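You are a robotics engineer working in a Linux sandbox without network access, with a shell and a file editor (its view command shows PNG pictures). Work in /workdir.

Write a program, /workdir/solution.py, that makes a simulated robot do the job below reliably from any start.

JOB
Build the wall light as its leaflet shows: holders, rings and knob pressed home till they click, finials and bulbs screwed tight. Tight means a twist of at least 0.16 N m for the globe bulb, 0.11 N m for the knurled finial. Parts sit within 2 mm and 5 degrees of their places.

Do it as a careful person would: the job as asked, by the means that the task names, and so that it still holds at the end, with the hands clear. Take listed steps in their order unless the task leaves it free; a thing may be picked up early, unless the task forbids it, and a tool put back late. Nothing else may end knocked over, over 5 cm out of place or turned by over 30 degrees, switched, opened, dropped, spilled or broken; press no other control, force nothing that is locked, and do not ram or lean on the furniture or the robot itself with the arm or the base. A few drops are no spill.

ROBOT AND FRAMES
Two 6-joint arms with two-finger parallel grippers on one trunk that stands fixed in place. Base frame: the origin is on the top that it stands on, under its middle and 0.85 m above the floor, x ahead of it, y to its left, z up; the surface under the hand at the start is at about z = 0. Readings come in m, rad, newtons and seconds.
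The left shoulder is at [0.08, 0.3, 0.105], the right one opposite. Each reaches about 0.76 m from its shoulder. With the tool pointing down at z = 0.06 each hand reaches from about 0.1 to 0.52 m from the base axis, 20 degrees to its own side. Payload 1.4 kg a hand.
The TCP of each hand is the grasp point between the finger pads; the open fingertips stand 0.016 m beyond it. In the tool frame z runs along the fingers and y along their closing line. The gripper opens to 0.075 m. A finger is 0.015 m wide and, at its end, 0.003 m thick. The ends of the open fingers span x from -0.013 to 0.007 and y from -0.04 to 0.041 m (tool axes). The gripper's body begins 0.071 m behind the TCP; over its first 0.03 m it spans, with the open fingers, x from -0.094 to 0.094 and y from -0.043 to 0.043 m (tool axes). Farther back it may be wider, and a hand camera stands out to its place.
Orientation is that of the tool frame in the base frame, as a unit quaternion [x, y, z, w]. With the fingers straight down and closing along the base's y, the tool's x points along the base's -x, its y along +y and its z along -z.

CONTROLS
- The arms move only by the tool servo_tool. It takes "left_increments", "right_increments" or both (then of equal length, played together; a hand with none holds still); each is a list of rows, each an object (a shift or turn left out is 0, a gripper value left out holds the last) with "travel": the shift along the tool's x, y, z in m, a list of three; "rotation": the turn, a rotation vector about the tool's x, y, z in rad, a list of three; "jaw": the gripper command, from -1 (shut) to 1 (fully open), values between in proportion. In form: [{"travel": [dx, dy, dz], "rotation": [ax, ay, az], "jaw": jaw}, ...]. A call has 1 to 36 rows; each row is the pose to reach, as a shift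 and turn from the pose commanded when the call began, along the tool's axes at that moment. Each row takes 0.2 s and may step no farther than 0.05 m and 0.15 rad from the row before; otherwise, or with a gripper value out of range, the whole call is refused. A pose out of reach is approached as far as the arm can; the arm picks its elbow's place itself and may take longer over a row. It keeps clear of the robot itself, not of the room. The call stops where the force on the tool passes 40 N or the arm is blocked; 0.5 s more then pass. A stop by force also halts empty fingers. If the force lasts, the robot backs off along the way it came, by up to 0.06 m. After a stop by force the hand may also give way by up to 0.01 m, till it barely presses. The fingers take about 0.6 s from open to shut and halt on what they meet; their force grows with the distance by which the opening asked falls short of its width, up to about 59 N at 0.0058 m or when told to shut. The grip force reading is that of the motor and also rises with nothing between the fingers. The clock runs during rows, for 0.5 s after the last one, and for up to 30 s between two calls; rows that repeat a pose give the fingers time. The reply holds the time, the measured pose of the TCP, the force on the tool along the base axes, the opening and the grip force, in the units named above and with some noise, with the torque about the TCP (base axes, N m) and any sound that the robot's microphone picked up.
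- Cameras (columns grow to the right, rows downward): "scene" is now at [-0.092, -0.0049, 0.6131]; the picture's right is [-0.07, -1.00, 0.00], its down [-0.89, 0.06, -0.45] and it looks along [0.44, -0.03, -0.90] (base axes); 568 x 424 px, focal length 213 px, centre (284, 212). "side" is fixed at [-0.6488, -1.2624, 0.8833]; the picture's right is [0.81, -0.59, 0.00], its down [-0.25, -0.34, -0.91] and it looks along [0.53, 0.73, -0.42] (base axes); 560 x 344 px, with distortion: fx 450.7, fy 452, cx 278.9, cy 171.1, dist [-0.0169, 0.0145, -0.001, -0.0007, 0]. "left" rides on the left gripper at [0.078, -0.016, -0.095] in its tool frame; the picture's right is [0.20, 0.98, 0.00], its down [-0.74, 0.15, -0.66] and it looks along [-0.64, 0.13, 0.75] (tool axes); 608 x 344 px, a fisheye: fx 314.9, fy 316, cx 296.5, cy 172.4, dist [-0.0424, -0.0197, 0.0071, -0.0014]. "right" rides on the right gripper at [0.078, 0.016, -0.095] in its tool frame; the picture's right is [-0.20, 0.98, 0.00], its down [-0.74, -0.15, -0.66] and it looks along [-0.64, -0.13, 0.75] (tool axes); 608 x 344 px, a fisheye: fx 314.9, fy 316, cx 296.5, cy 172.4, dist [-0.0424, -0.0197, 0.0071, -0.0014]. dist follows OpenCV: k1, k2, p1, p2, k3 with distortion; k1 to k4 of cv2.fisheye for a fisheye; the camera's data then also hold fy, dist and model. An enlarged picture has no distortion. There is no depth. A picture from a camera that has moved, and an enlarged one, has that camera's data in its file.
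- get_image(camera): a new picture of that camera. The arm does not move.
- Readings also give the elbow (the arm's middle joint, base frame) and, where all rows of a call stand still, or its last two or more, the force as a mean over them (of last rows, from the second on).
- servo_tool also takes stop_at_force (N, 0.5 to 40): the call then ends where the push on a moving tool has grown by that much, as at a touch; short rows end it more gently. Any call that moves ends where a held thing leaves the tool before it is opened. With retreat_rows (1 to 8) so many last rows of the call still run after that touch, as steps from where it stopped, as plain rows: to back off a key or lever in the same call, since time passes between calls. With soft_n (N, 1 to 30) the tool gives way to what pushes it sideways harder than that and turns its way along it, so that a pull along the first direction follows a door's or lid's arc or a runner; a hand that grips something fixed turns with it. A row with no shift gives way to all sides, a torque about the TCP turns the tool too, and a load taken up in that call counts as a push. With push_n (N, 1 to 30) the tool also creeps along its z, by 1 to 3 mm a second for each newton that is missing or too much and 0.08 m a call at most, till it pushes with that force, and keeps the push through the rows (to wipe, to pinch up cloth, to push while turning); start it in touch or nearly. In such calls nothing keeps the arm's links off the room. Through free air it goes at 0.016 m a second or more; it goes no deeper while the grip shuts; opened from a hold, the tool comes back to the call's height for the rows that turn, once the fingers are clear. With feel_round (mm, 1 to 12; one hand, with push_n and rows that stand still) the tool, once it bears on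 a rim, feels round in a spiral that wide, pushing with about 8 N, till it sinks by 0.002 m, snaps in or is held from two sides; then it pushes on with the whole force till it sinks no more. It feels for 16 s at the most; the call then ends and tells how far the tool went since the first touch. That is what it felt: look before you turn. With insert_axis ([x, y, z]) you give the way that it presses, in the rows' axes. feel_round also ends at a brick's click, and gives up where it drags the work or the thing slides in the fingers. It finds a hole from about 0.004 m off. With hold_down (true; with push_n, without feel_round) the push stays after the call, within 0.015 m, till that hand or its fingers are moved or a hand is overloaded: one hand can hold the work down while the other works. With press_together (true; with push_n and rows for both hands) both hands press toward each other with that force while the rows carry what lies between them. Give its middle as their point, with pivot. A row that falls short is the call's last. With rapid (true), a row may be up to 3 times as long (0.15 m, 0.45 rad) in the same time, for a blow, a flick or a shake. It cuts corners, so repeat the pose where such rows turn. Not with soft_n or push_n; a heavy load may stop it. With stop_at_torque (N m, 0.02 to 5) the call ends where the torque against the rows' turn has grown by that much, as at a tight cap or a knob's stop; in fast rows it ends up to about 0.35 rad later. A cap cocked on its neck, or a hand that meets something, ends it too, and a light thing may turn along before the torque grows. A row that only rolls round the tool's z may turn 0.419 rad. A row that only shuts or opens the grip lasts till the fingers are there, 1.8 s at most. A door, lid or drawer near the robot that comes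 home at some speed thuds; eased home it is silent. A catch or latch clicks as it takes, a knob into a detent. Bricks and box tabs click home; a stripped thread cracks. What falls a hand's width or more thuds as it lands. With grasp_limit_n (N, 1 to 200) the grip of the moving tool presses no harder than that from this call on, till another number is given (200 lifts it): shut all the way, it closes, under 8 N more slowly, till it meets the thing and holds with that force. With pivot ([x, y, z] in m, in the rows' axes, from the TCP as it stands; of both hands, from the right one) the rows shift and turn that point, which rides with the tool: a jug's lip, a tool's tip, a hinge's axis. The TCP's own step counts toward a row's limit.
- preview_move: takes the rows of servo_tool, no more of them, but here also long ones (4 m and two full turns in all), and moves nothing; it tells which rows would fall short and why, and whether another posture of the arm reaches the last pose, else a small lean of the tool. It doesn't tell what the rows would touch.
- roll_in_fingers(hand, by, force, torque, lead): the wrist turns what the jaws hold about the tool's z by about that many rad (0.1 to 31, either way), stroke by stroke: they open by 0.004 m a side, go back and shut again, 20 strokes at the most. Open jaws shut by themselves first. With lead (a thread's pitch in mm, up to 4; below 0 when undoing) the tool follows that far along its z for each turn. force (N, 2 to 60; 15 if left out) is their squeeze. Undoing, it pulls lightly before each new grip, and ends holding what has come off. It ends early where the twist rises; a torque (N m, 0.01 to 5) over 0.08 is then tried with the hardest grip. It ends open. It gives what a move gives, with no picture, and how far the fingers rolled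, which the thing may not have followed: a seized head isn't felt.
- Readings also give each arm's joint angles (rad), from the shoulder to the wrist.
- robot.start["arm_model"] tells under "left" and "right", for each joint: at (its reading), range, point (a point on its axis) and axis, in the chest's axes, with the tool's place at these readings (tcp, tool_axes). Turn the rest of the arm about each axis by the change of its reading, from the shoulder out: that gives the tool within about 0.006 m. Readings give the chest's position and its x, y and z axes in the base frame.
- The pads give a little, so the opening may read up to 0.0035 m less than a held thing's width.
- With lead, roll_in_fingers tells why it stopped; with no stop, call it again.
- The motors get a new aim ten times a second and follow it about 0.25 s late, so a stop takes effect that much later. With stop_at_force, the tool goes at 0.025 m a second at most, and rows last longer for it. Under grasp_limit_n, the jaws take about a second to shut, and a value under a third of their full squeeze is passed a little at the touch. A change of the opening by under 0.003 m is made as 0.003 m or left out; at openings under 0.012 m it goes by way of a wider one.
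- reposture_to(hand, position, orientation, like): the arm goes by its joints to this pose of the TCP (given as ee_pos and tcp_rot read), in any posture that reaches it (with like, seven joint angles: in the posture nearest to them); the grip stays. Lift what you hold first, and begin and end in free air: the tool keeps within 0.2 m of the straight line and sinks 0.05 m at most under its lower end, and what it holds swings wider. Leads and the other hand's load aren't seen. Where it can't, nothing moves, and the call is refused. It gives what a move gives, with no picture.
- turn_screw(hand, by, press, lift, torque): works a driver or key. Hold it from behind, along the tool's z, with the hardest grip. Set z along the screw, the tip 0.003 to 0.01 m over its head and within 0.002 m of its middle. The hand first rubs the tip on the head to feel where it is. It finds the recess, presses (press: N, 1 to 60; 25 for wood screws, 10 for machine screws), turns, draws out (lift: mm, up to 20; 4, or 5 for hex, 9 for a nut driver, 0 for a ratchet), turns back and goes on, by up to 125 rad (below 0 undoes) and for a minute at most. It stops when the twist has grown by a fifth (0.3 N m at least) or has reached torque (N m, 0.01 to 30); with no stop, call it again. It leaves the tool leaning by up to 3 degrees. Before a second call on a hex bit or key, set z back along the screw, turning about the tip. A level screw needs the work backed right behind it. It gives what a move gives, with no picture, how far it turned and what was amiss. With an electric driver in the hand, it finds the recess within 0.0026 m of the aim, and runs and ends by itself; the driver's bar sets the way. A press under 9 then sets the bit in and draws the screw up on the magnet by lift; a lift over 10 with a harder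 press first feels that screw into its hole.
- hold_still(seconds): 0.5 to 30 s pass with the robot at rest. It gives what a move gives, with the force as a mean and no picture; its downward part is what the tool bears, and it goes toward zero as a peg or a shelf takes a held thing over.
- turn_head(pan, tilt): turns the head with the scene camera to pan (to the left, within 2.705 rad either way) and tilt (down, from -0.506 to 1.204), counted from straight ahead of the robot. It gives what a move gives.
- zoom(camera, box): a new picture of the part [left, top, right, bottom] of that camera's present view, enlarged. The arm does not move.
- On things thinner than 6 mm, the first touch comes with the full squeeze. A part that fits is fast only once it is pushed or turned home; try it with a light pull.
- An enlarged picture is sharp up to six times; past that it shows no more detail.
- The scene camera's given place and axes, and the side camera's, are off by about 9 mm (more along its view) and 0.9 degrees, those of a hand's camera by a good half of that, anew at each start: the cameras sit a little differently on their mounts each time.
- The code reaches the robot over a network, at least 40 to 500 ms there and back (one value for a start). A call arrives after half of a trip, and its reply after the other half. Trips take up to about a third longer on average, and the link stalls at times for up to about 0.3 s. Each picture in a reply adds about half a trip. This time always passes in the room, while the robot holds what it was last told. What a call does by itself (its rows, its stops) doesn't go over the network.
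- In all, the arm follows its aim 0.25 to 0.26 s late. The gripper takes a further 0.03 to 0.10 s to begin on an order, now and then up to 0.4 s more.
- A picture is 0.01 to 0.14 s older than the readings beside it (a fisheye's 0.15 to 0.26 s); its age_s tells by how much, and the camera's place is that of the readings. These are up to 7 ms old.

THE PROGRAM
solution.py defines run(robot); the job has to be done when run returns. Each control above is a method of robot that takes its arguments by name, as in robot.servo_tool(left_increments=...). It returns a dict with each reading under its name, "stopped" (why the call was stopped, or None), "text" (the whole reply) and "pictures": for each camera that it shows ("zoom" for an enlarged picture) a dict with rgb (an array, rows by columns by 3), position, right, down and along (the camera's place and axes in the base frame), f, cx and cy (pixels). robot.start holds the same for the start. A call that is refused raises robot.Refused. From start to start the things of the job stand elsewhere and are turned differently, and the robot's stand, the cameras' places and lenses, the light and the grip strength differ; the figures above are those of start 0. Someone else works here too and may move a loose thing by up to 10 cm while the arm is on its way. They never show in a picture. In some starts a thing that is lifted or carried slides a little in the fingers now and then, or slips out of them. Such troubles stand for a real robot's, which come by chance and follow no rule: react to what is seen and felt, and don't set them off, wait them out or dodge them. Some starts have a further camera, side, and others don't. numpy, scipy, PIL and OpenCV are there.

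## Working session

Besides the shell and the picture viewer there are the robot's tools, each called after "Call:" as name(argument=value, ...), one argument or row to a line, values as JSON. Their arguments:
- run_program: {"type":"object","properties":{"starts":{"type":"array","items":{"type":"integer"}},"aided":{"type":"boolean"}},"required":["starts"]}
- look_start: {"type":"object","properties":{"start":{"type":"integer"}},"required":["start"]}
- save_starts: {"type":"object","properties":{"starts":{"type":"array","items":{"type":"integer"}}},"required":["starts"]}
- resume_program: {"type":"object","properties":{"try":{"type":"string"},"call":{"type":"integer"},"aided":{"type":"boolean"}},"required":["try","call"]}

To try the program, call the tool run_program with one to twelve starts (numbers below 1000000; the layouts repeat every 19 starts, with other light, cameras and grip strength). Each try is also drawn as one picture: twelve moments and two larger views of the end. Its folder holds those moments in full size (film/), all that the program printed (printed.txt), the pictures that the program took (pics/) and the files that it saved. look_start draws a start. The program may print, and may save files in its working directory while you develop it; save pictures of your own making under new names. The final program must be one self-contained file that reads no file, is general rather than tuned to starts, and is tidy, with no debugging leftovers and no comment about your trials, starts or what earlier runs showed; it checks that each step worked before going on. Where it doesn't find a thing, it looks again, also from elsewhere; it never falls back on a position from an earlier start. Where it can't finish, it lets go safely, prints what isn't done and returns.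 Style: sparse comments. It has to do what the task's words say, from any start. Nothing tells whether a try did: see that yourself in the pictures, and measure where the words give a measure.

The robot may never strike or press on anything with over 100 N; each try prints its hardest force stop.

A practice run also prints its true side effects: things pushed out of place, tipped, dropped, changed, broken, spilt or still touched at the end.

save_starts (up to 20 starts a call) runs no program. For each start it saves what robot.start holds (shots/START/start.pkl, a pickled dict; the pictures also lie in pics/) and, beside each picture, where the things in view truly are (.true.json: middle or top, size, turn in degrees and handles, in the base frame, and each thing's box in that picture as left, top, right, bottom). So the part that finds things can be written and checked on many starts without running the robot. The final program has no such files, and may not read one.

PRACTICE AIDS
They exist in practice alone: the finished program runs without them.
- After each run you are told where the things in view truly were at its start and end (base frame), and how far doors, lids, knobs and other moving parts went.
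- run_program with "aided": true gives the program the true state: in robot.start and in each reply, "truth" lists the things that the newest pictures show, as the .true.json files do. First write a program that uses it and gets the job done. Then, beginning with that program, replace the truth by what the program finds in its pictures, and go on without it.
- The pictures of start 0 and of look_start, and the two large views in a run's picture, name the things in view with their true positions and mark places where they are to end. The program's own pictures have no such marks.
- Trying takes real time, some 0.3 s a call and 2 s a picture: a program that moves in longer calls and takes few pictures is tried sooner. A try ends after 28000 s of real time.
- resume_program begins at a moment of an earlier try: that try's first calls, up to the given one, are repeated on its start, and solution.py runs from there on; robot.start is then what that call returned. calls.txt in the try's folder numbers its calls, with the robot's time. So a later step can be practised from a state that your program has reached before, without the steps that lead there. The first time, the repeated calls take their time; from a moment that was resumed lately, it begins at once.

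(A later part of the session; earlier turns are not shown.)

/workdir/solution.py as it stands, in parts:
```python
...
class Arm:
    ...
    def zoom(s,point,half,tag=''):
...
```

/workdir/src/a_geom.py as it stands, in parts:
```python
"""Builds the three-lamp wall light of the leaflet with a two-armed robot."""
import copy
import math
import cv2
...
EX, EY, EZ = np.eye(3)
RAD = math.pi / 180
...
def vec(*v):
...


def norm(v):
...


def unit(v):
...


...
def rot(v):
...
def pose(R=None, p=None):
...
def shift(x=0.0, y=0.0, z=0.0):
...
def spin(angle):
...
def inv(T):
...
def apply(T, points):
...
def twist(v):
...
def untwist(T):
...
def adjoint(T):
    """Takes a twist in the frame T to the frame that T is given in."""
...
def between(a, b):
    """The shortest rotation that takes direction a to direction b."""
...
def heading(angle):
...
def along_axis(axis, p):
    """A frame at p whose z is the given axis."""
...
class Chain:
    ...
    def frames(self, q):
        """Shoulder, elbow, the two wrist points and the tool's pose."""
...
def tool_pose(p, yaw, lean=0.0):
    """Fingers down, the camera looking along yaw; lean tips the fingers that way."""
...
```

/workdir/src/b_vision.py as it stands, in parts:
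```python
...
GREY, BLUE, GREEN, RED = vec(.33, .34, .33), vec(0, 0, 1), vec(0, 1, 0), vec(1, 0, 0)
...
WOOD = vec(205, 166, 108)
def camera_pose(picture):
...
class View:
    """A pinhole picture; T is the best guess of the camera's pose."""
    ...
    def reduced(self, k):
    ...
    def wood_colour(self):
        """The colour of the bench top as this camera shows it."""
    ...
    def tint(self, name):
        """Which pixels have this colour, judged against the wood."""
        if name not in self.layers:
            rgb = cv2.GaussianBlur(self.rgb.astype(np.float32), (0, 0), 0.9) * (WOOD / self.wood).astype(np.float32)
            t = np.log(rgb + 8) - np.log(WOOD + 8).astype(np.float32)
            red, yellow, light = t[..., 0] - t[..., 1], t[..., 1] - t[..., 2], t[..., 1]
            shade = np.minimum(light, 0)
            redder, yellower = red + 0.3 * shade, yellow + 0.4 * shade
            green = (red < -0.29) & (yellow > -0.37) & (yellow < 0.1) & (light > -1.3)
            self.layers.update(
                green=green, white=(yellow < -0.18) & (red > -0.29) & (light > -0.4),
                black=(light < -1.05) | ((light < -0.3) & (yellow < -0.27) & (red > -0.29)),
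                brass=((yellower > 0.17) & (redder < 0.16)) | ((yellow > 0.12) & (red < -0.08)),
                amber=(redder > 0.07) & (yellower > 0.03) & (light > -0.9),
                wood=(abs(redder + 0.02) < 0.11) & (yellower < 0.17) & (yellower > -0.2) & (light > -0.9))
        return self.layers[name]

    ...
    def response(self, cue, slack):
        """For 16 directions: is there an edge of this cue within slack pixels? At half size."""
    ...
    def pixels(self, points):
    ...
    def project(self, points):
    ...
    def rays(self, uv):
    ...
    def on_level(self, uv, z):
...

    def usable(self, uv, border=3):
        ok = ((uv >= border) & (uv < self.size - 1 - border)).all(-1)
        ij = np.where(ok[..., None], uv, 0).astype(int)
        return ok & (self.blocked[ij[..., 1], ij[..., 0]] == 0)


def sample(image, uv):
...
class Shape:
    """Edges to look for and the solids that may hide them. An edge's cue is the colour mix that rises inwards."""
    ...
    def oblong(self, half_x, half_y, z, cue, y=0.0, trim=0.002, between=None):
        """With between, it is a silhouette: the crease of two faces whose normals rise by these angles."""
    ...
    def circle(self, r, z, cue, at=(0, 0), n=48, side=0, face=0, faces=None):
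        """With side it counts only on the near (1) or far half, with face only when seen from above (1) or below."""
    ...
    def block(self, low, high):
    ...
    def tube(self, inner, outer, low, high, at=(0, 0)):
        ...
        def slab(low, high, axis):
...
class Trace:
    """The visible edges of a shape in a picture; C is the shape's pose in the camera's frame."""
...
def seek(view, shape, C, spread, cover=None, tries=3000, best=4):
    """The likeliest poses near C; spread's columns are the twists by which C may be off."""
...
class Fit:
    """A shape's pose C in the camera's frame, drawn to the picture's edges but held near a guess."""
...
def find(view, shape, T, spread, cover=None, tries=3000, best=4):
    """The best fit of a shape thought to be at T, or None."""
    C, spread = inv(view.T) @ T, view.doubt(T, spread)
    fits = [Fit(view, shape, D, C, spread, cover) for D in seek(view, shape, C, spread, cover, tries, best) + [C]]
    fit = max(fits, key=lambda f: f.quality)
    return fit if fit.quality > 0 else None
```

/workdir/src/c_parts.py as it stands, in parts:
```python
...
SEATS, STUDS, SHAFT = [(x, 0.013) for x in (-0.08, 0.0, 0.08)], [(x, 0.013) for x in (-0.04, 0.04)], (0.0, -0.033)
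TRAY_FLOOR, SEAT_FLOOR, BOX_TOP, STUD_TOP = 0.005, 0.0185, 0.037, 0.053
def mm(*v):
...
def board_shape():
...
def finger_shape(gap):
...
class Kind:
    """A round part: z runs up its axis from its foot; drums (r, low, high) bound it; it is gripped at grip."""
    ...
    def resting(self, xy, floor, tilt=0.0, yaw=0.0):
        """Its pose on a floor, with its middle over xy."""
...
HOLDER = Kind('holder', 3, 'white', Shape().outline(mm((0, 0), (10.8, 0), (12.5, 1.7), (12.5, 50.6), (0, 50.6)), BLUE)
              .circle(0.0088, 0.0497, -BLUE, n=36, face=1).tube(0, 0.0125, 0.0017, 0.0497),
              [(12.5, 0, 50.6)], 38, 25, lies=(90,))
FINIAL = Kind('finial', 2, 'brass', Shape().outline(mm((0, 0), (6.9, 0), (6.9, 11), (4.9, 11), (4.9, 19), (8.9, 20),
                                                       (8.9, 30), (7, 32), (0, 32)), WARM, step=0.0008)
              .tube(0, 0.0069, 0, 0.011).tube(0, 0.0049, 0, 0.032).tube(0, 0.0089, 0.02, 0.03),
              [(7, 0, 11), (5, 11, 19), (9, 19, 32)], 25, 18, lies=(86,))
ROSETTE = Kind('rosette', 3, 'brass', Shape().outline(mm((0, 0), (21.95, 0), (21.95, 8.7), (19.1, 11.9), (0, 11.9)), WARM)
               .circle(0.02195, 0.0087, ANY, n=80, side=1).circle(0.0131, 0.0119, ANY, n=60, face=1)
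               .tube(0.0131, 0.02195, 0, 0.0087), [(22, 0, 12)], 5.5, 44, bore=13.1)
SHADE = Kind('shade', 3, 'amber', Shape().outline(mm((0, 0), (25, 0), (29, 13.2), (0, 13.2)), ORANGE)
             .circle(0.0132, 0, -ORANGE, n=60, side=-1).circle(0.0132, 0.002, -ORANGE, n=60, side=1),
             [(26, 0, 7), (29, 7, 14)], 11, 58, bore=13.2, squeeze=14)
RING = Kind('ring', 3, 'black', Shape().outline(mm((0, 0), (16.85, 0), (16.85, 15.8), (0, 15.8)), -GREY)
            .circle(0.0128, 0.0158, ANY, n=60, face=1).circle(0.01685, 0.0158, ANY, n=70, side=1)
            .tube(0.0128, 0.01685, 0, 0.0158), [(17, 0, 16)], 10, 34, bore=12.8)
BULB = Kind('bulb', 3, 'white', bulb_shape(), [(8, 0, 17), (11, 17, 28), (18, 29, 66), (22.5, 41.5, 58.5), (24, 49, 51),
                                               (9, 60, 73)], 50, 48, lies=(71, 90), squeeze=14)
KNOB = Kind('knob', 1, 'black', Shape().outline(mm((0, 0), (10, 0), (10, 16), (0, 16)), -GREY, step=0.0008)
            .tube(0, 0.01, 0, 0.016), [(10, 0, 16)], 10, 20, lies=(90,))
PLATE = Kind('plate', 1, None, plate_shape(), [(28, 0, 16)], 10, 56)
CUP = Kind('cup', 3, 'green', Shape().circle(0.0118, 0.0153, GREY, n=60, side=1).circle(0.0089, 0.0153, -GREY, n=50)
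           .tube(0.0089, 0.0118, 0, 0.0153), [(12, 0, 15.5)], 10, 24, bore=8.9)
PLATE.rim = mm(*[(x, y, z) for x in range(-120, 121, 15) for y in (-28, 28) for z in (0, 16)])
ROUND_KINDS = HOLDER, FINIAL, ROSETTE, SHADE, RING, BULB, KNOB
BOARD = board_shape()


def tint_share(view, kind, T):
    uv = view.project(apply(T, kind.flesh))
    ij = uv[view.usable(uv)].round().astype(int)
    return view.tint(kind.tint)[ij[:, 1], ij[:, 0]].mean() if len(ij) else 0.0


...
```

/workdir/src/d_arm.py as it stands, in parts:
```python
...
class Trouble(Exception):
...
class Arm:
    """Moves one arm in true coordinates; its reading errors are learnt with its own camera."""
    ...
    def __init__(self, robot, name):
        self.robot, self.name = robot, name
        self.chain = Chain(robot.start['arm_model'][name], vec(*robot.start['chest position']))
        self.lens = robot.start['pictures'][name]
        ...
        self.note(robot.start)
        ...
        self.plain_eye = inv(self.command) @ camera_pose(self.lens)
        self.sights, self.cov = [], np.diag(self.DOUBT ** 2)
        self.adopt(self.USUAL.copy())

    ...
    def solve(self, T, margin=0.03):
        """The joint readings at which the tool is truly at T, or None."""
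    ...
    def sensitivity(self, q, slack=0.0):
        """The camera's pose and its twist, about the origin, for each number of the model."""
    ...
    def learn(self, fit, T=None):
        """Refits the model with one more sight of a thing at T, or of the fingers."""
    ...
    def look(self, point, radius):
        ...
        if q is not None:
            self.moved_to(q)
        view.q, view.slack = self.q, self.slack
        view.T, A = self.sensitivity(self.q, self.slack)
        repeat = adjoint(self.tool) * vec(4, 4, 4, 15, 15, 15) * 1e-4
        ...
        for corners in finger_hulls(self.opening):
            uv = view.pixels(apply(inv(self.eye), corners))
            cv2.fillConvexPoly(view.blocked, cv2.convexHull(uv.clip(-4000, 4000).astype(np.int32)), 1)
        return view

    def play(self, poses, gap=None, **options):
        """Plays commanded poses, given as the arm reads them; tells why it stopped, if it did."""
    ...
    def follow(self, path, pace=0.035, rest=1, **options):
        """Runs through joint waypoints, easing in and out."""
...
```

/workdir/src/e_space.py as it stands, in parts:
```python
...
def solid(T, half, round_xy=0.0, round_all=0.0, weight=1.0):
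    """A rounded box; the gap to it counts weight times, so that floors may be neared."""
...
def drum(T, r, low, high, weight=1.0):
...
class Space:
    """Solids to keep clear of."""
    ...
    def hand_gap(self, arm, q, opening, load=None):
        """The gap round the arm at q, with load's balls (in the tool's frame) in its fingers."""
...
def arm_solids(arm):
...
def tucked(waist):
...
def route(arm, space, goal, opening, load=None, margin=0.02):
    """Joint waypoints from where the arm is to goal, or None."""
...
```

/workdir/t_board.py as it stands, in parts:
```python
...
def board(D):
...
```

View /workdir/tmp/a.png

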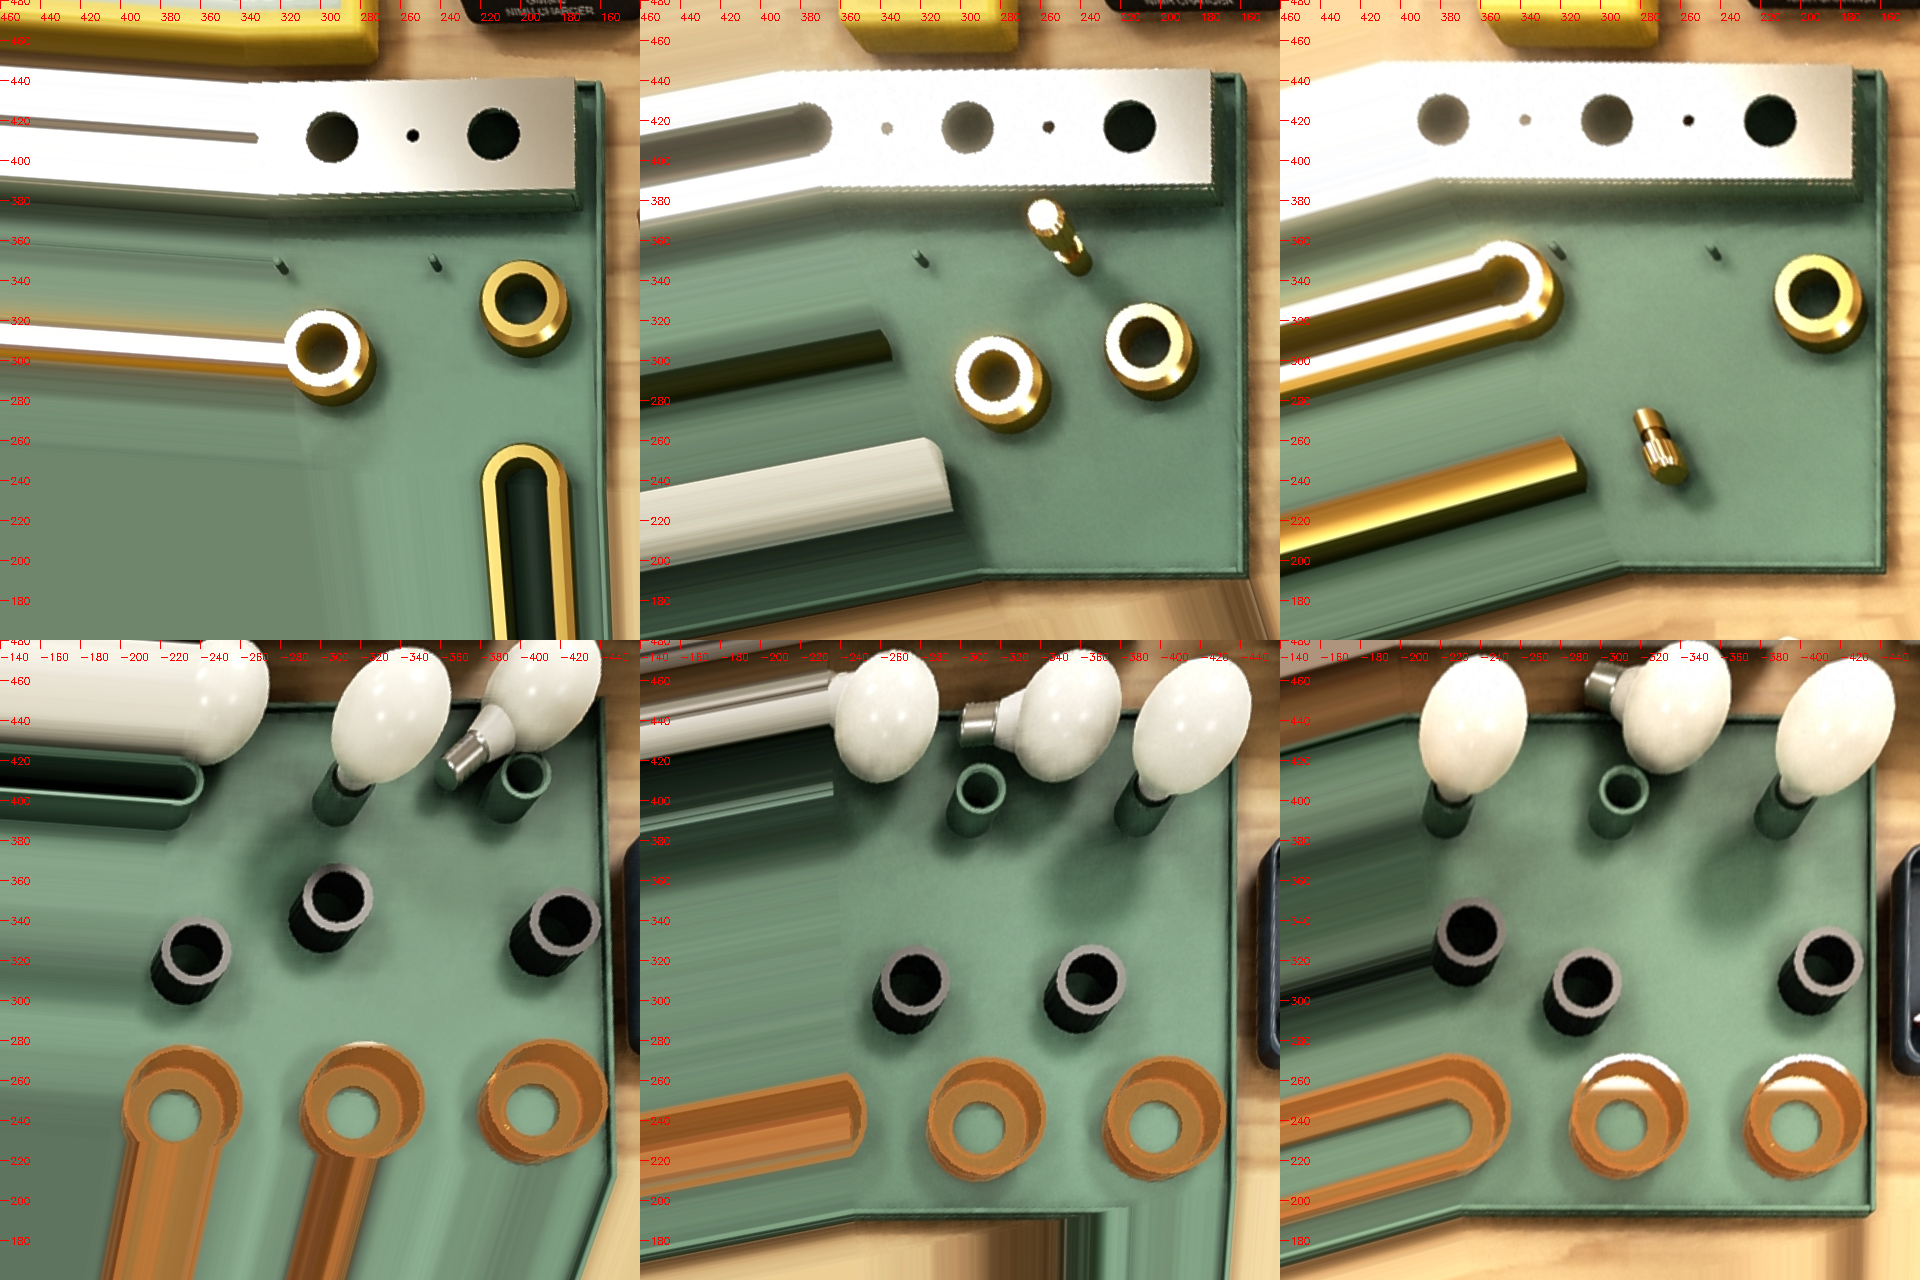

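```bash
cd /workdir
python3 - <<'E'
s=open('/workdir/src/c_parts.py').read()
i=s.index('def tint_share')
head=s[:i]
head=head.replace('''CUP = Kind('cup', 3, 'green', Shape().circle(0.0118, 0.0153, GREY, n=60, side=1).circle(0.0089, 0.0153, -GREY, n=50)
           .tube(0.0089, 0.0118, 0, 0.0153), [(12, 0, 15.5)], 10, 24, bore=8.9)
''','''CUP = Shape().circle(0.0118, 0.0153, GREY, n=60, side=1).circle(0.0089, 0.0153, -GREY, n=50).tube(0.0089, 0.0118, 0, 0.0153)
''')
head=head.replace("ROSETTE = Kind('rosette', 3, 'brass'","ROSETTE = Kind('rosette', 3, 'shiny'").replace("FINIAL = Kind('finial', 2, 'brass'","FINIAL = Kind('finial', 2, 'shiny'")
head=head.replace("ROUND_KINDS = HOLDER, FINIAL, ROSETTE, SHADE, RING, BULB, KNOB\nBOARD = board_shape()\n",'''ROUND_KINDS = SHADE, BULB, RING, ROSETTE, HOLDER, FINIAL, KNOB
BOARD = board_shape()
# half sizes and posts (x, y, radius, height) of the tray with the pegs and the tray with the cups
TRAYS = [(mm(125, 135), mm((29, -40, 2, 9), (29, 40, 2, 9))), (mm(125, 125), mm(*[(79, y, 12, 16) for y in (-84, 0, 84)]))]
''')
tail='''def share(view, tint, points):
    uv = view.project(points)
    ij = uv[view.usable(uv)].round().astype(int)
    return view.tint(tint)[ij[:, 1], ij[:, 0]].mean() if len(ij) else 0.0


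def silhouette(view, kind, T):
    return cv2.convexHull(view.project(apply(T, kind.rim)).clip(-4000, 4000).astype(np.int32))


def colour_score(view, kind, T):
    """Is the part's colour there, and does it end where the part does?"""
    if not kind.tint:
        return 1.0
    centre = kind.centre(T)
    sight = unit(centre - view.T[:3, 3])
    flat = apply(T, kind.rim) - centre
    flat -= np.outer(flat @ sight, sight)
    ways = apply(along_axis(sight, 0), [heading(a) for a in np.arange(24) * math.pi / 12])
    halo = centre + ways * ((ways @ flat.T).max(1) + 0.004)[:, None]
    inside, outside = share(view, kind.tint, apply(T, kind.flesh)), share(view, kind.tint, halo)
    return min(1, 0.2 + 1.3 * inside) * min(1, 1.25 - outside)


def slide(view, shape, T, reach):
    """The best edge score of a shape near T, and the picture shift that gives it."""
    trace = Trace(view, shape, inv(view.T) @ T, clip=False)
    pick = np.linspace(0, len(trace.uv) - 1, 70).astype(int)
    ways = np.round(np.arctan2(trace.normal[pick, 1], trace.normal[pick, 0]) / (math.pi / 8)).astype(int) % 16
    n = int(reach / 2) + 1
    total = np.zeros((2 * n + 1, 2 * n + 1), np.int32)
    for (u, v), way, cue in zip(((trace.uv[pick] + 1) / 2).astype(int) - n, ways, trace.cues[pick]):
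        patch = view.response(cue, 2)[way, max(v, 0):max(0, v + 2 * n + 1), max(u, 0):max(0, u + 2 * n + 1)]
        total[max(-v, 0):max(-v, 0) + patch.shape[0], max(-u, 0):max(-u, 0) + patch.shape[1]] += patch
    v, u = np.unravel_index(cv2.blur(total, (2, 2)).argmax(), total.shape)
    return total[v, u] / (255 * len(pick)), 2 * vec(u - n - 0.5, v - n - 0.5)


def rest_fit(view, kind, T, side=0.002, cover=(), tries=300):
    """The fit of a part that rests near T, with a score that also counts its colour."""
    lying = T[2, 2] < 0.9
    tilt = (0.15 if kind is BULB else 0.06) if lying else 0.05 if kind is BULB else 0.004
    turn = 0.15 if lying else 0.03 if kind is PLATE else 1e-4
    if kind is BULB and not lying:
        cover = [*cover, (CUP, inv(view.T) @ T)]
    fit = find(view, kind.shape, T, kind.spread(T, side, 0.0015, turn, tilt), cover, tries, best=2)
    if fit:
        fit.kind, fit.score = kind, fit.quality * colour_score(view, kind, fit.T)
    return fit


def spot(view, kind, floor, allowed, taken):
    """Fits of the parts of a kind in a view; floor(xy) is the height they rest on, allowed(xy) where they may be."""
    px = view.f / norm(view.on_level(view.size / 2, 0.01) - view.T[:3, 3])
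    k = max(1, int(px / 1250))
    small = view.layers.setdefault(k, view.reduced(k))
    grid = np.stack(np.meshgrid(*(np.arange(0, n, 4) for n in small.size)), -1)
    region = allowed(small.on_level(grid, min(kind.radius, kind.middle))[..., :2]) & (small.rays(grid) @ small.T[2, :3] < 0)
    region = cv2.resize(region.astype(np.uint8), small.blocked.shape[::-1], interpolation=cv2.INTER_NEAREST)
    mask = (small.tint(kind.tint) * region * (small.blocked == 0)).astype(np.float32)
    for other, T in taken:
        cv2.fillConvexPoly(mask, silhouette(small, other, T), 0)
        cv2.polylines(mask, [silhouette(small, other, T)], True, 0, 5)
    size = px / k * max(kind.radius, 0.4 * kind.height if kind is not BULB else 0)
    turns = 8 if kind is KNOB else 16
    postures = [(t * RAD, n * 2 * math.pi / turns) for t in kind.lies for n in range(turns)]

    def placed(uv, tilt, yaw):
        height = kind.centre(kind.resting((0, 0), 0, tilt, yaw))[2]
        level = floor(small.on_level(uv, height + 0.003)[:2])
        return kind.resting(small.on_level(uv, height + level)[:2], level, tilt, yaw)

    found = []
    for _ in range(kind.count + 5):
        density = cv2.blur(cv2.blur(mask, (int(1.6 * size) | 1,) * 2), (int(size) | 1,) * 2)
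        _, peak, _, uv = cv2.minMaxLoc(density)
        if peak < 0.12:
            break
        trials = [(*slide(small, kind.shape, placed(uv, *p), 0.7 * size + 4), p) for p in [(0, 0)] + postures]
        trials = [t for t in trials[:1] + sorted(trials[1:], key=lambda t: -t[0])[:3] if t[0] > 0.3]
        fits = [rest_fit(small, kind, placed(uv + move, *p)) for _, move, p in trials]
        fits = [f for f in fits if f and f.score > 0.35 and allowed(kind.centre(f.T)[:2])]
        fits = [rest_fit(view, kind, f.T, 0.001, tries=0) if k > 1 else f for f in fits]
        fit = max(filter(None, fits), key=lambda f: f.score, default=None)
        cv2.circle(mask, uv, int(0.9 * size), 0, -1)
        if fit and fit.score > 0.35:
            cv2.fillConvexPoly(mask, silhouette(small, kind, fit.T), 0)
            cv2.polylines(mask, [silhouette(small, kind, fit.T)], True, 0, 5)
            found.append(fit)
    return found


def plan_match(view, channels, z, patches, yaws, best=3, near=None):
    """Poses at which a pattern of (channel, worth, x, y, half x, half y) patches best matches the bench seen from above."""
    cell = 0.004
    xs, ys = np.arange(-0.05, 0.62, cell), np.arange(-0.8, 0.95, cell)
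    cells = np.stack(np.meshgrid(xs, ys, [z], indexing='ij'), -1)[:, :, 0]
    uv = view.project(cells)
    maps = [np.where(view.usable(uv), sample(c.astype(np.float32), uv), np.float32(0.4)) for c in channels]
    offsets = np.stack(np.meshgrid(*[np.arange(-42, 43) * cell] * 2, indexing='ij'), -1)
    inside = (cells[..., 0] > 0.12) & (cells[..., 0] < 0.46) & (near(cells[..., :2]) if near else True)
    found = []
    for yaw in yaws:
        local, kernels = offsets @ rot(EZ * yaw)[:2, :2], np.zeros((len(maps), 85, 85), np.float32)
        for channel, worth, x, y, half_x, half_y in patches:
            patch = (abs(local - (x, y)) <= (half_x, half_y)).all(-1)
            kernels[channel] += worth * patch / patch.sum()
        _, value, _, (j, i) = cv2.minMaxLoc(sum(cv2.filter2D(m, -1, k) for m, k in zip(maps, kernels)), np.uint8(inside))
        found.append((value, shift(xs[i], ys[j]) @ spin(yaw)))
    return [T for _, T in sorted(found, key=lambda f: -f[0])[:best]]


def board_guesses(view):
    bare = view.tint('wood') | view.tint('green')
    channels = bare, view.tint('white'), ~(bare | view.tint('white') | view.tint('black'))
    patches = [(0, -1, 0, 0, 0.133, 0.048), (1, 1, 0, 0.013, 0.115, 0.022), (2, 1, 0, -0.033, 0.13, 0.014),
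               (2, 0.25, 0.126, 0, 0.007, 0.046), (2, 0.25, -0.126, 0, 0.007, 0.046),
               (0, 0.3, 0, -0.068, 0.13, 0.01), (0, 0.3, 0, 0.068, 0.13, 0.01)]
    return plan_match(view, channels, 0.022, patches, np.arange(0, 360, 6) * RAD, 6)


def tray_guess(view, half, near):
    a, b = half
    patches = [(0, 1, 0, 0, a, b), (1, -1, 0, 0, a, b)] + [
        (c, w, *p) for c, w in ((0, -0.2), (1, 0.1)) for s in (-1, 1)
        for p in ((s * (a + 0.012), 0, 0.01, b), (0, s * (b + 0.012), a, 0.01))]
    return plan_match(view, (view.tint('green'), view.tint('wood')), 0.006, patches, np.arange(-24, 25, 3) * RAD, 1, near)[0]


def tray_shape(half):
    return Shape().oblong(*half, 0.007, vec(-1.6, 1.3, 0), trim=0.005)


def plate_guesses(view, near):
    channels = ~(view.tint('wood') | view.tint('green')) | view.tint('white'), view.tint('black') | view.tint('green')
    patches = [(0, 1, 0, 0, 0.118, 0.026), (0, -0.3, 0, 0.046, 0.12, 0.008), (0, -0.3, 0, -0.046, 0.12, 0.008),
               (1, -1, 0, 0, 0.118, 0.026)] + [(1, 0.4, x, 0, 0.009, 0.009) for x in (-0.08, 0, 0.08)]
    return plan_match(view, channels, 0.02, patches, np.arange(0, 180, 5) * RAD, 3, near)
'''
open('/workdir/src/c_parts.py','w').write(head+tail)
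s=open('/workdir/src/b_vision.py').read()
s=s.replace('''            self.layers.update(
                green=green, white=(yellow < -0.18) & (red > -0.29) & (light > -0.4),
                black=(light < -1.05) | ((light < -0.3) & (yellow < -0.27) & (red > -0.29)),
                brass=((yellower > 0.17) & (redder < 0.16)) | ((yellow > 0.12) & (red < -0.08)),
''','''            brass = ((yellower > 0.17) & (redder < 0.16)) | ((yellow > 0.12) & (red < -0.08))
            self.layers.update(
                green=green, white=(yellow < -0.18) & (red > -0.29) & (light > -0.4),
                black=(light < -1.05) | ((light < -0.3) & (yellow < -0.27) & (red > -0.29)),
                shiny=brass | (cv2.GaussianBlur(self.rgb[..., 1], (3, 3), 0) > 243),
''')
s=s.replace("for D in seek(view, shape, C, spread, cover, tries, best) + [C]]","for D in (tries and seek(view, shape, C, spread, cover, tries, best) or []) + [C]]")
s=s.replace('''    fits = [Fit(view, shape, D, C, spread, cover) for D in (tries and seek(view, shape, C, spread, cover, tries, best) or []) + [C]]
''','''    starts = seek(view, shape, C, spread, cover, tries, best) if tries else []
    fits = [Fit(view, shape, D, C, spread, cover) for D in starts + [C]]
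''')
s=s.replace('''    def usable(self''','''    def block(self, points, radius=0.0):
        """Masks the hull of balls round these points."""
        p = apply(inv(self.T), points)
        if p[:, 2].min() > 0.01:
            ring = np.array([heading(a) for a in np.arange(8) * math.pi / 4])
            p = (p[:, None] + radius * ring * np.linalg.norm(p, axis=1)[:, None, None] / p[:, None, 2:]).reshape(-1, 3)
            cv2.fillConvexPoly(self.blocked, cv2.convexHull(self.pixels(p).clip(-9000, 9000).astype(np.int32)), 1)

    def usable(self''')
open('/workdir/src/b_vision.py','w').write(s)
s=open('/workdir/src/d_arm.py').read()
s=s.replace('''            uv = view.pixels(apply(inv(self.eye), corners))
            cv2.fillConvexPoly(view.blocked, cv2.convexHull(uv.clip(-4000, 4000).astype(np.int32)), 1)
''','''            view.block(apply(view.T @ inv(self.eye), corners))
''').replace("        view.q, view.slack = self.q, self.slack\n","        view.q, view.slack, view.wood = self.q, self.slack, self.wood\n").replace("self.sights, self.cov = [], np.diag(self.DOUBT ** 2)","self.sights, self.cov, self.wood = [], np.diag(self.DOUBT ** 2), WOOD")
open('/workdir/src/d_arm.py','w').write(s)
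E
cat > src/f_bench.py <<'E'


# ------------------------------------------------------------------- bench

def levelled(T, z=0.0):
    return shift(T[0, 3], T[1, 3], z) @ spin(math.atan2(T[1, 0], T[0, 0]))


def within(T, half, xy):
    return (abs((np.asarray(xy) - T[:2, 3]) @ T[:2, :2]) < half).all(-1)


class Thing:
    def __init__(self, kind, T, score, sharpness):
        self.kind, self.T, self.score, self.sharpness, self.fitted = kind, T, score, sharpness, False

    @property
    def centre(self):
        return self.kind.centre(self.T)

    @property
    def upright(self):
        return self.T[2, 2] > 0.9

    def solids(self):
        if self.kind is PLATE:
            return [slab(self.T, mm(-120, -28, 0), mm(120, 28, 16), 2)]
        if self.kind is BULB:
            return [drum(self.T, 0.01, 0, 0.03), solid(self.T @ shift(z=0.05), (0, 0, 0), 0, 0.024)]
        return [drum(self.T, *d) for d in self.kind.drums]


class Bench:
    """What is known of the bench: the board, the trays and the parts, in the frame that the board anchors."""
    POST = vec(-0.07, 0, 0)

    def __init__(self, robot, arms):
        self.robot, self.arms = robot, arms
        self.lens = robot.start['pictures']['scene']
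        self.fix, self.wood, self.cov = np.eye(4), WOOD, np.zeros((6, 6))
        self.board, self.trays, self.things, self.surveyed = None, [], [], False

    def look(self, point=None, radius=0.0):
        """A picture from the head, enlarged round point."""
        if point is None:
            view = View(self.robot.get_image(camera='scene')['pictures']['scene'])
        else:
            d = apply(inv(self.fix @ camera_pose(self.lens)), point)
            centre = np.clip(self.lens['f'] * d[:2] / d[2] + (self.lens['cx'], self.lens['cy']), 30, (538, 394))
            size = np.minimum(self.lens['f'] * radius / d[2] * vec(1.34, 1), np.minimum(centre, vec(568, 424) - centre))
            box = [int(round(v)) for v in np.r_[centre - size, centre + size]]
            view = View(self.robot.zoom(camera='scene', box=box)['pictures']['zoom'])
        view.T, view.cov, view.wood = self.fix @ view.told, self.cov, self.wood
        self.mask(view)
        return view

    def mask(self, view, own=None):
        """Blocks out the robot."""
        view.block([self.POST, self.POST + 0.02 * EZ], 0.065)
        for arm in self.arms:
            shoulder, elbow, wrist, centre, T = arm.chain.frames(arm.q + arm.x[:6])
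            links, T = apply(arm.mount, [arm.chain.base - 0.08 * EZ, shoulder, elbow, wrist, centre]), arm.mount @ T
            for k, radius in enumerate((0.045, 0.047, 0.055, 0.045)[:2 if arm is own else 4]):
                view.block(links[k:k + 2], radius + 0.008)
            if arm is not own:
                view.block(apply(T, np.r_[HAND[:, :3], mm((0, 45, 10), (0, -45, 10))]), 0.028)

    def find_board(self):
        """Finds the board from the head, and corrects that camera's pose by it."""
        wide = self.look()
        colour = wide.wood_colour()
        self.wood = wide.wood = self.wood if colour is None else colour
        seen, fits = [], []
        for T in board_guesses(wide):
            if all(norm(T[:3, 3] - p) > 0.06 for p in seen):
                seen.append(T[:3, 3])
                view = self.look(T[:3, 3], 0.17)
                spread = np.diag((0.012, 0.012, 0.008, 0.02, 0.02, 0.06))
                fits += filter(None, [find(view, BOARD, G, spread, tries=8000) for G in (T, T @ shift(y=0.026) @ spin(math.pi))])
                if any(f.quality > 0.6 for f in fits):
                    break
        fit = max(fits, key=lambda f: f.quality, default=None)
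        if not fit or fit.quality < 0.45:
            return False
        doubt = adjoint(fit.view.T) * vec(0.005, 0.005, 0.008, 0.008, 0.008, 0.008)
        prior, A = doubt @ doubt.T, adjoint(inv(fit.T))[2:5]
        noise = 4 * np.linalg.inv(fit.info + np.eye(6))[2:5, 2:5] + np.diag(vec(1, 4, 2) ** 2) * 1e-6
        gain = prior @ A.T @ np.linalg.inv(A @ prior @ A.T + noise)
        step = twist(-gain @ untwist(inv(levelled(fit.T)) @ fit.T)[2:5])
        self.fix, self.board = step @ self.fix, levelled(step @ fit.T)
        doubt = adjoint(self.board) * vec(0.001, 0.001, 0.0015, 0.004, 0.004, 0.002)
        self.cov = doubt @ doubt.T
        wide.T = self.fix @ wide.told
        self.find_trays(wide)
        return True

    def find_trays(self, wide):
        self.trays = []
        for side, (half, posts) in zip((1, -1), TRAYS):
            T = tray_guess(wide, half, lambda xy: side * (xy[..., 1] - self.board[1, 3]) > 0.1)
            fit = find(self.look(T[:3, 3], 0.16), tray_shape(half), T, np.diag((0.008, 0.008, 1e-4, 1e-4, 1e-4, 0.04)))
            self.trays.append((levelled(fit.T) if fit and fit.quality > 0.25 else T, half, posts))
        self.back = max(T[0, 3] + half[0] for T, half, _ in self.trays)
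        self.ends = self.trays[1][0][1, 3] - self.trays[1][1][1], self.trays[0][0][1, 3] + self.trays[0][1][1]

    def floor(self, xy):
        return TRAY_FLOOR if any(within(T, half, xy) for T, half, _ in self.trays) else 0.0

    def open_ground(self, xy):
        """Where loose parts may lie."""
        x, y = xy[..., 0], xy[..., 1]
        return ((x > -0.01) & (x < self.back + 0.02) & (y > self.ends[0] - np.where(x < 0.18, 0.06, 0.005))
                & (y < self.ends[1] + np.where(x < 0.25, 0.06, 0.02)) & ~within(self.board, (0.135, 0.05), xy))

    def loose(self, kind=None):
        return [t for t in self.things if not t.fitted and kind in (None, t.kind)]

    def missing(self):
        return [k for k in (PLATE, *ROUND_KINDS) if sum(t.kind is k and t.score > 0.55 for t in self.things) < k.count]

    def take_in(self, view, kinds, near=None, reach=0.0):
        """Adds the parts that a view shows; of two that claim one place, the better or closer seen stays."""
        allowed = lambda xy: self.open_ground(xy) & (near is None or np.linalg.norm(xy - near[:2], axis=-1) < reach)
        found = []
        if PLATE in kinds:
            fits = [rest_fit(view, PLATE, shift(z=self.floor(T[:2, 3])) @ T, 0.008, tries=2000)
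                    for T in plate_guesses(view, allowed)]
            found += sorted((f for f in fits if f and f.score > 0.45), key=lambda f: -f.score)[:1]
        for kind in (k for k in ROUND_KINDS if k in kinds):
            taken = [(t.kind, t.T) for t in self.things if t.fitted or (t.kind not in kinds and t.score > 0.55)]
            taken += [(f.kind, f.T) for f in found if f.score > 0.65 or f.kind is PLATE]
            found += spot(view, kind, self.floor, allowed, taken)
        for fit in sorted(found, key=lambda f: f.score):
            new = Thing(fit.kind, fit.T, fit.score, view.f / norm(fit.C[:3, 3]))
            rivals = [t for t in self.loose() if self.clash(t, new)]
            if all(new.score + 0.15 * math.log(new.sharpness / t.sharpness) > t.score for t in rivals):
                self.things = [t for t in self.things if t not in rivals] + [new]
        for kind in kinds:
            ranked = sorted((t for t in self.things if t.kind is kind), key=lambda t: -t.score - t.fitted)
            self.things = [t for t in self.things if t not in ranked[kind.count + 1:]]
        return found

    @staticmethod
    def clash(a, b):
        if PLATE in (a.kind, b.kind):
            plate, other = (a, b) if a.kind is PLATE else (b, a)
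            return bool(within(plate.T, (0.12, 0.028), other.centre[:2]))
        return norm((a.centre - b.centre)[:2]) < (1.3 if a.kind is b.kind is BULB else 0.8) * (
            a.kind.radius + b.kind.radius) / (1 + (a.kind is b.kind is BULB) / 2)

    def space(self, arm, without=(), others=True):
        """What this arm has to keep clear of. Appliances stand behind the trays, and other things beside them."""
        world = np.eye(4)
        solids = [slab(world, (-1, -1, -0.1), (1, 1, 0.0 if self.surveyed else 0.085), 4 if self.surveyed else 1),
                  drum(pose(p=self.POST), 0.06, 0, 0.8), slab(world, (0.64, -1, 0), (1, 1, 0.8))]
        for other in self.arms:
            solids.append(drum(pose(p=other.mount[:3, :3] @ other.chain.base + other.mount[:3, 3]), 0.05, -0.11, 0.04))
            if other is not arm:
                solids += arm_solids(other)
        if self.board is None:
            return Space(solids + [slab(world, (0.45, -1, 0), (1, 1, 0.2))])
        low, high = self.ends
        solids += [slab(world, (self.back + 0.025, -1, 0), (1, 1, 0.045)),
                   slab(world, (self.back + 0.025, -1, 0), (1, self.trays[0][0][1, 3] - 0.17, 0.1)),
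                   slab(world, (self.back + 0.06, -1, 0), (1, 1, 0.1)),
                   slab(world, (self.back + 0.01, -1, 0), (1, low + 0.03, 0.25)),
                   slab(world, (self.back + 0.01, high + 0.03, 0), (1, 1, 0.25)),
                   slab(world, (0.2, -1, 0), (1, low - 0.004, 0.025)), slab(world, (0.2, high + 0.03, 0), (1, 1, 0.03)),
                   slab(world, (-1, high + 0.09, 0), (1, 1, 0.04)),
                   slab(self.board, mm(-135, -50, 0), mm(135, 50, 16), 2),
                   slab(self.board, mm(-116, -11, 0), mm(116, 37, 37), 2),
                   drum(self.board @ shift(*SHAFT), 0.003, 0, 0.03)]
        solids += [drum(self.board @ shift(*at), 0.003, 0, STUD_TOP) for at in STUDS]
        for T, (a, b), posts in self.trays:
            solids.append(slab(T, (-a, -b, 0), (a, b, TRAY_FLOOR), 4))
            solids += [slab(T @ spin(k * math.pi / 2), (w - 0.004, -d, 0), (w + 0.001, d, 0.009), 3)
                       for k, (w, d) in enumerate(((a, b), (b, a)) * 2)]
            solids += [drum(T @ shift(x, y), r, 0, TRAY_FLOOR + h, 2) for x, y, r, h in posts]
        return Space(solids + [s for t in self.things if t not in without for s in t.solids()])
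E
cat > src/g_survey.py <<'E'


# ------------------------------------------------------------------ survey

class Surveyor:
    """Gets the arms about, learns their errors and finds the parts."""

    def __init__(self, robot):
        self.robot = robot
        self.arms = [Arm(robot, name) for name in ('left', 'right')]
        self.bench = Bench(robot, self.arms)
        self.rng = np.random.default_rng(0)

    def travel(self, arm, goal, margin=0.02, gap=None, rest=1):
        """Takes the arm round what is in its way; False where no way is found."""
        load = None if arm.held is None else arm.load()
        space = self.bench.space(arm, [arm.held])
        for least in (margin, margin / 2):
            path = route(arm, space, goal, max(arm.opening, gap or 0), load, least)
            if path:
                return not arm.follow(path, rest=rest, gap=gap)
        return False

    def park(self, arm):
        goal = tucked(-1.6 if arm.name == 'left' else -1.3)
        if abs(arm.q - goal).max() > 0.1 and not self.travel(arm, goal, 0.03):
            raise Trouble(f'the {arm.name} arm finds no way to its rest')

    def make_room(self, arm):
        for other in self.arms:
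            if other is not arm:
                self.park(other)

    def vantages(self, arm, point, distance):
        """Postures from which the hand's camera sees point over the fingers, the steepest and nearest first."""
        found = []
        for lean in np.arange(-20, 41, 10) * RAD:
            for yaw in np.arange(24) * math.pi / 12:
                for far in (distance, 1.3 * distance):
                    T = tool_pose(point, yaw, lean) @ pose(p=-arm.eye[:3, 3] - far * vec(-0.37, 0, 0.93))
                    q = arm.solve(T, 0.06)
                    if q is not None:
                        found.append((abs(lean + 0.15) + 2 * far / distance + 0.25 * abs(q - arm.q).max(), q))
        space = self.bench.space(arm, [arm.held])
        load = None if arm.held is None else arm.load()
        return (q for _, q in sorted(found, key=lambda f: f[0]) if space.hand_gap(arm, q, 0.075, load) > 0.02)

    def view_from_hand(self, arm, point, radius):
        view = arm.look(point, radius)
        self.bench.mask(view, arm)
        return view

    def calibrate(self, arm, sights=11):
        """Looks at the board from the postures that tell most about the arm's errors."""
        bench, rng = self.bench, self.rng
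        self.make_room(arm)
        space, centre = bench.space(arm), apply(bench.board, mm(0, 5, 20))
        postures = []
        for _ in range(20000):
            steep, bearing = rng.uniform(0.1, 0.95), rng.uniform(0, 2 * math.pi)
            sight = heading(bearing) * math.sin(steep) - EZ * math.cos(steep)
            aim = unit((rng.uniform(-0.45, -0.25), rng.uniform(-0.3, 0.3), 1))
            R = rot(sight * rng.uniform(0, 2 * math.pi)) @ between(aim, sight)
            q = arm.solve(pose(R, centre - sight * rng.uniform(0.24, 0.4) - R @ arm.eye[:3, 3]), 0.08)
            if q is not None and space.hand_gap(arm, q, 0.075) > 0.035:
                postures.append((q, adjoint(inv(bench.board)) @ arm.sensitivity(q)[1] / vec(6, 6, 8, 40, 25, 20)[:, None] * 1e4))
                if len(postures) == 200:
                    break
        good, colours = 0, []
        for _ in range(2 * sights):
            if good == sights or not postures:
                break
            worth = [np.linalg.slogdet(np.eye(6) + A @ arm.cov @ A.T)[1] - 0.25 * abs(q - arm.q).max() for q, A in postures]
            if not self.travel(arm, postures.pop(int(np.argmax(worth)))[0], 0.03, gap=0.075, rest=2):
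                continue
            view = self.view_from_hand(arm, centre, 0.15)
            fit = find(view, BOARD, bench.board, 1e-4 * np.eye(6), tries=12000 if good < 3 else 2000)
            log('sight', arm.name, fit and round(fit.quality, 2), fit and untwist(inv(bench.board) @ fit.T) * 1e3)
            if fit and fit.quality > 0.45:
                arm.learn(fit, bench.board)
                colours.append(view.wood_colour())
                good += 1
                if good in (3, 6, 9):
                    self.view_fingers(arm, (0.075, 0.04, 0.015)[good // 3 - 1])
        colours = [c for c in colours if c is not None]
        arm.wood = np.median(colours, 0) if colours else bench.wood
        log('model', arm.name, arm.x * 1e3, arm.wood)
        if good < 5:
            raise Trouble(f'the {arm.name} hand cannot see the board')

    def view_fingers(self, arm, gap):
        if abs(gap - arm.opening) > 0.003:
            arm.play([arm.command] * 4, gap)
        view = arm.look(apply(arm.tool, mm(0, 0, -5)), 0.03 + gap / 2)
        view.blocked[:], view.cov = 0, np.zeros((6, 6))
        fit = find(view, finger_shape(arm.opening), view.T @ inv(arm.eye), np.linalg.cholesky(arm.cov[18:, 18:]) * 1.5)
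        log('fingers', fit and round(fit.quality, 2), fit and untwist(arm.eye @ fit.C) * 1e3)
        if fit and fit.quality > 0.5:
            arm.learn(fit)

    def patches(self):
        """Points that together cover the ground where parts may lie."""
        low, high = self.bench.ends
        return [vec(x, y, 0) for x in (0.33, 0.11) for y in np.linspace(high - 0.11, low + 0.11, 4)]

    def survey(self):
        bench = self.bench
        for arm in self.arms:
            self.park(arm)
        if not any(bench.find_board() for _ in range(3)):
            raise Trouble('the backboard is not to be seen')
        log('board', bench.board[:3, 3], bench.fix, [T[:2] for T, _, _ in bench.trays])
        for arm in self.arms[::-1]:
            self.calibrate(arm)
        self.park(self.arms[0])
        for point in self.patches():
            bench.take_in(bench.look(point, 0.125), (PLATE, *ROUND_KINDS) if point[0] > 0.2 else ROUND_KINDS)
        self.search(self.arms[0])
        bench.surveyed = True

    def search(self, arm):
        """Looks with the hand where the head cannot see, till every part is found."""
        low, high = self.bench.ends
        for x, y in ((0.12, high - 0.07), (0.14, high - 0.22), (0.3, high - 0.08), (0.3, high - 0.2)):
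            point = vec(x, y, 0.01)
            if any(self.travel(arm, q, gap=0.075, rest=2) for q in itertools.islice(self.vantages(arm, point, 0.26), 3)):
                self.bench.take_in(self.view_from_hand(arm, point, 0.13), (PLATE, *ROUND_KINDS) if x > 0.2 else ROUND_KINDS)
E
sed -i 's/^import copy$/import copy\nimport itertools/' src/a_geom.py
cat > dev_tail.py <<'E'


# ---- development harness (not part of the final program)
import pickle, time, os, traceback, sys
np.set_printoptions(precision=2, suppress=True, linewidth=220)
_LOG = open('log.txt', 'w')
class _State: calls = 0; t = 0.0; views = 0; truth = None; cpu = time.process_time()
def log(*a): print('%4d %6.1f %5.1f' % (_State.calls, _State.t, time.process_time() - _State.cpu), *a, file=_LOG, flush=True)
class _Robot:
    def __init__(s, robot): s._r = robot; s.start = robot.start; s.Refused = robot.Refused
    def __getattr__(s, name):
        f = getattr(s._r, name)
        def call(**k):
            _State.calls += 1
            r = f(**k)
            _State.t = r.get('time_s', _State.t); _State.last = r
            if r.get('truth'): _State.truth = r['truth']
            extra = {a: b for a, b in r.items() if ('sound' in a or 'hear' in a) and b}
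            if r.get('stopped') or extra: log('   *', name, r.get('stopped'), extra)
            return r
        return call
def _record(cls):
    plain = cls.look
    def look(self, *a, **k):
        v = plain(self, *a, **k); v.cam = getattr(self, 'name', 'scene'); v.n = _State.views; v.call = _State.calls
        v.truth = _State.last.get('truth'); v.opening = getattr(self, 'opening', None); v.eye = getattr(self, 'eye', None)
        _State.views += 1; _flush(); _PENDING.append(v)
        return v
    cls.look = look
_PENDING = []
def _flush():
    while _PENDING:
        v = _PENDING.pop(); d = {k: x for k, x in vars(v).items() if k != 'layers'}
        d['rgb'] = cv2.imencode('.png', v.rgb)[1]; d['blocked'] = cv2.imencode('.png', v.blocked)[1]
        pickle.dump(d, open('view%03d.pkl' % v.n, 'wb'))
_record(Arm); _record(Bench)
_KINDS = {k.name: k for k in (PLATE, *ROUND_KINDS)}
_CLASSES = {c.__name__: c for c in list(globals().values()) if isinstance(c, type) and c.__module__ == Arm.__module__}
def _pack(o, memo):
    if id(o) in memo: return memo[id(o)]
    if isinstance(o, Kind): return ('#kind', o.name)
    if isinstance(o, _Robot): return ('#robot',)
    if isinstance(o, (View, Fit)): return None
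    if type(o).__name__ in _CLASSES:
        d = memo[id(o)] = {'#class': type(o).__name__}
        d.update({k: _pack(v, memo) for k, v in vars(o).items()}); return d
    if isinstance(o, (list, tuple)): return type(o)(_pack(v, memo) for v in o)
    if isinstance(o, dict): return {k: _pack(v, memo) for k, v in o.items() if k not in ('rgb', 'truth')}
    return o
def _unpack(o, robot, memo):
    if id(o) in memo: return memo[id(o)]
    if isinstance(o, tuple) and o and isinstance(o[0], str) and o[0][0] == '#': return robot if o[0] == '#robot' else _KINDS[o[1]]
    if isinstance(o, dict) and '#class' in o:
        name = o['#class']; cls = _CLASSES.get('Job', _CLASSES[name]) if name in ('Surveyor', 'Handler', 'Job') else _CLASSES[name]
        x = memo[id(o)] = object.__new__(cls)
        vars(x).update({k: _unpack(v, robot, memo) for k, v in o.items() if k != '#class'}); return x
    if isinstance(o, (list, tuple)): return type(o)(_unpack(v, robot, memo) for v in o)
    if isinstance(o, dict): return {k: _unpack(v, robot, memo) for k, v in o.items()}
    return o
def checkpoint(job, name):
    _flush(); pickle.dump((_State.calls, _pack(job, {})), open('ck_%s.pkl' % name, 'wb')); log('== checkpoint', name, 'call', _State.calls)
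def restore(robot, path):
    _State.calls, data = pickle.load(open(path, 'rb')); return _unpack(data, robot, {})
def show_things(bench):
    for t in sorted(bench.things, key=lambda t: t.kind.name):
        log('   ', t.kind.name, (t.centre * 1e3).round(1), 'axis', t.T[:3, 2].round(2), 'score %.2f sharp %.0f' % (t.score, t.sharpness), 'fitted' * t.fitted)
def run(robot):
    cv2.setNumThreads(1)
    robot = _Robot(robot)
    try:
        develop(robot)
    except Exception:
        log(traceback.format_exc()); print(traceback.format_exc()[-600:])
    finally:
        _flush(); log('end')
E
cat > mk.py <<'E'
# python3 mk.py experiment.py : builds solution.py = sources + dev harness + experiment
import glob,sys
s=''.join(open(f).read() for f in sorted(glob.glob('/workdir/src/[a-z]_*.py')))
s=s.replace('import copy\n',"import os\nos.environ['OMP_NUM_THREADS']=os.environ['OPENBLAS_NUM_THREADS']='1'\nimport copy\n",1)
s+=open('/workdir/dev_tail.py').read()+open(sys.argv[1]).read()
compile(s,'solution.py','exec'); open('/workdir/solution.py','w').write(s)
E
mkdir -p ex; cat > ex/survey.py <<'E'
def develop(robot):
    job = Surveyor(robot)
    job.survey()
    show_things(job.bench)
    checkpoint(job, 'survey')
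E
python3 mk.py ex/survey.py; cat runs/007_start0/calls.txt | head -8
```

```text
1 4.7 s servo_tool
2 4.9 s zoom
3 8.1 s servo_tool
4 8.4 s zoom
5 11.8 s servo_tool
6 12.0 s zoom
7 15.3 s servo_tool
8 15.5 s zoom
```

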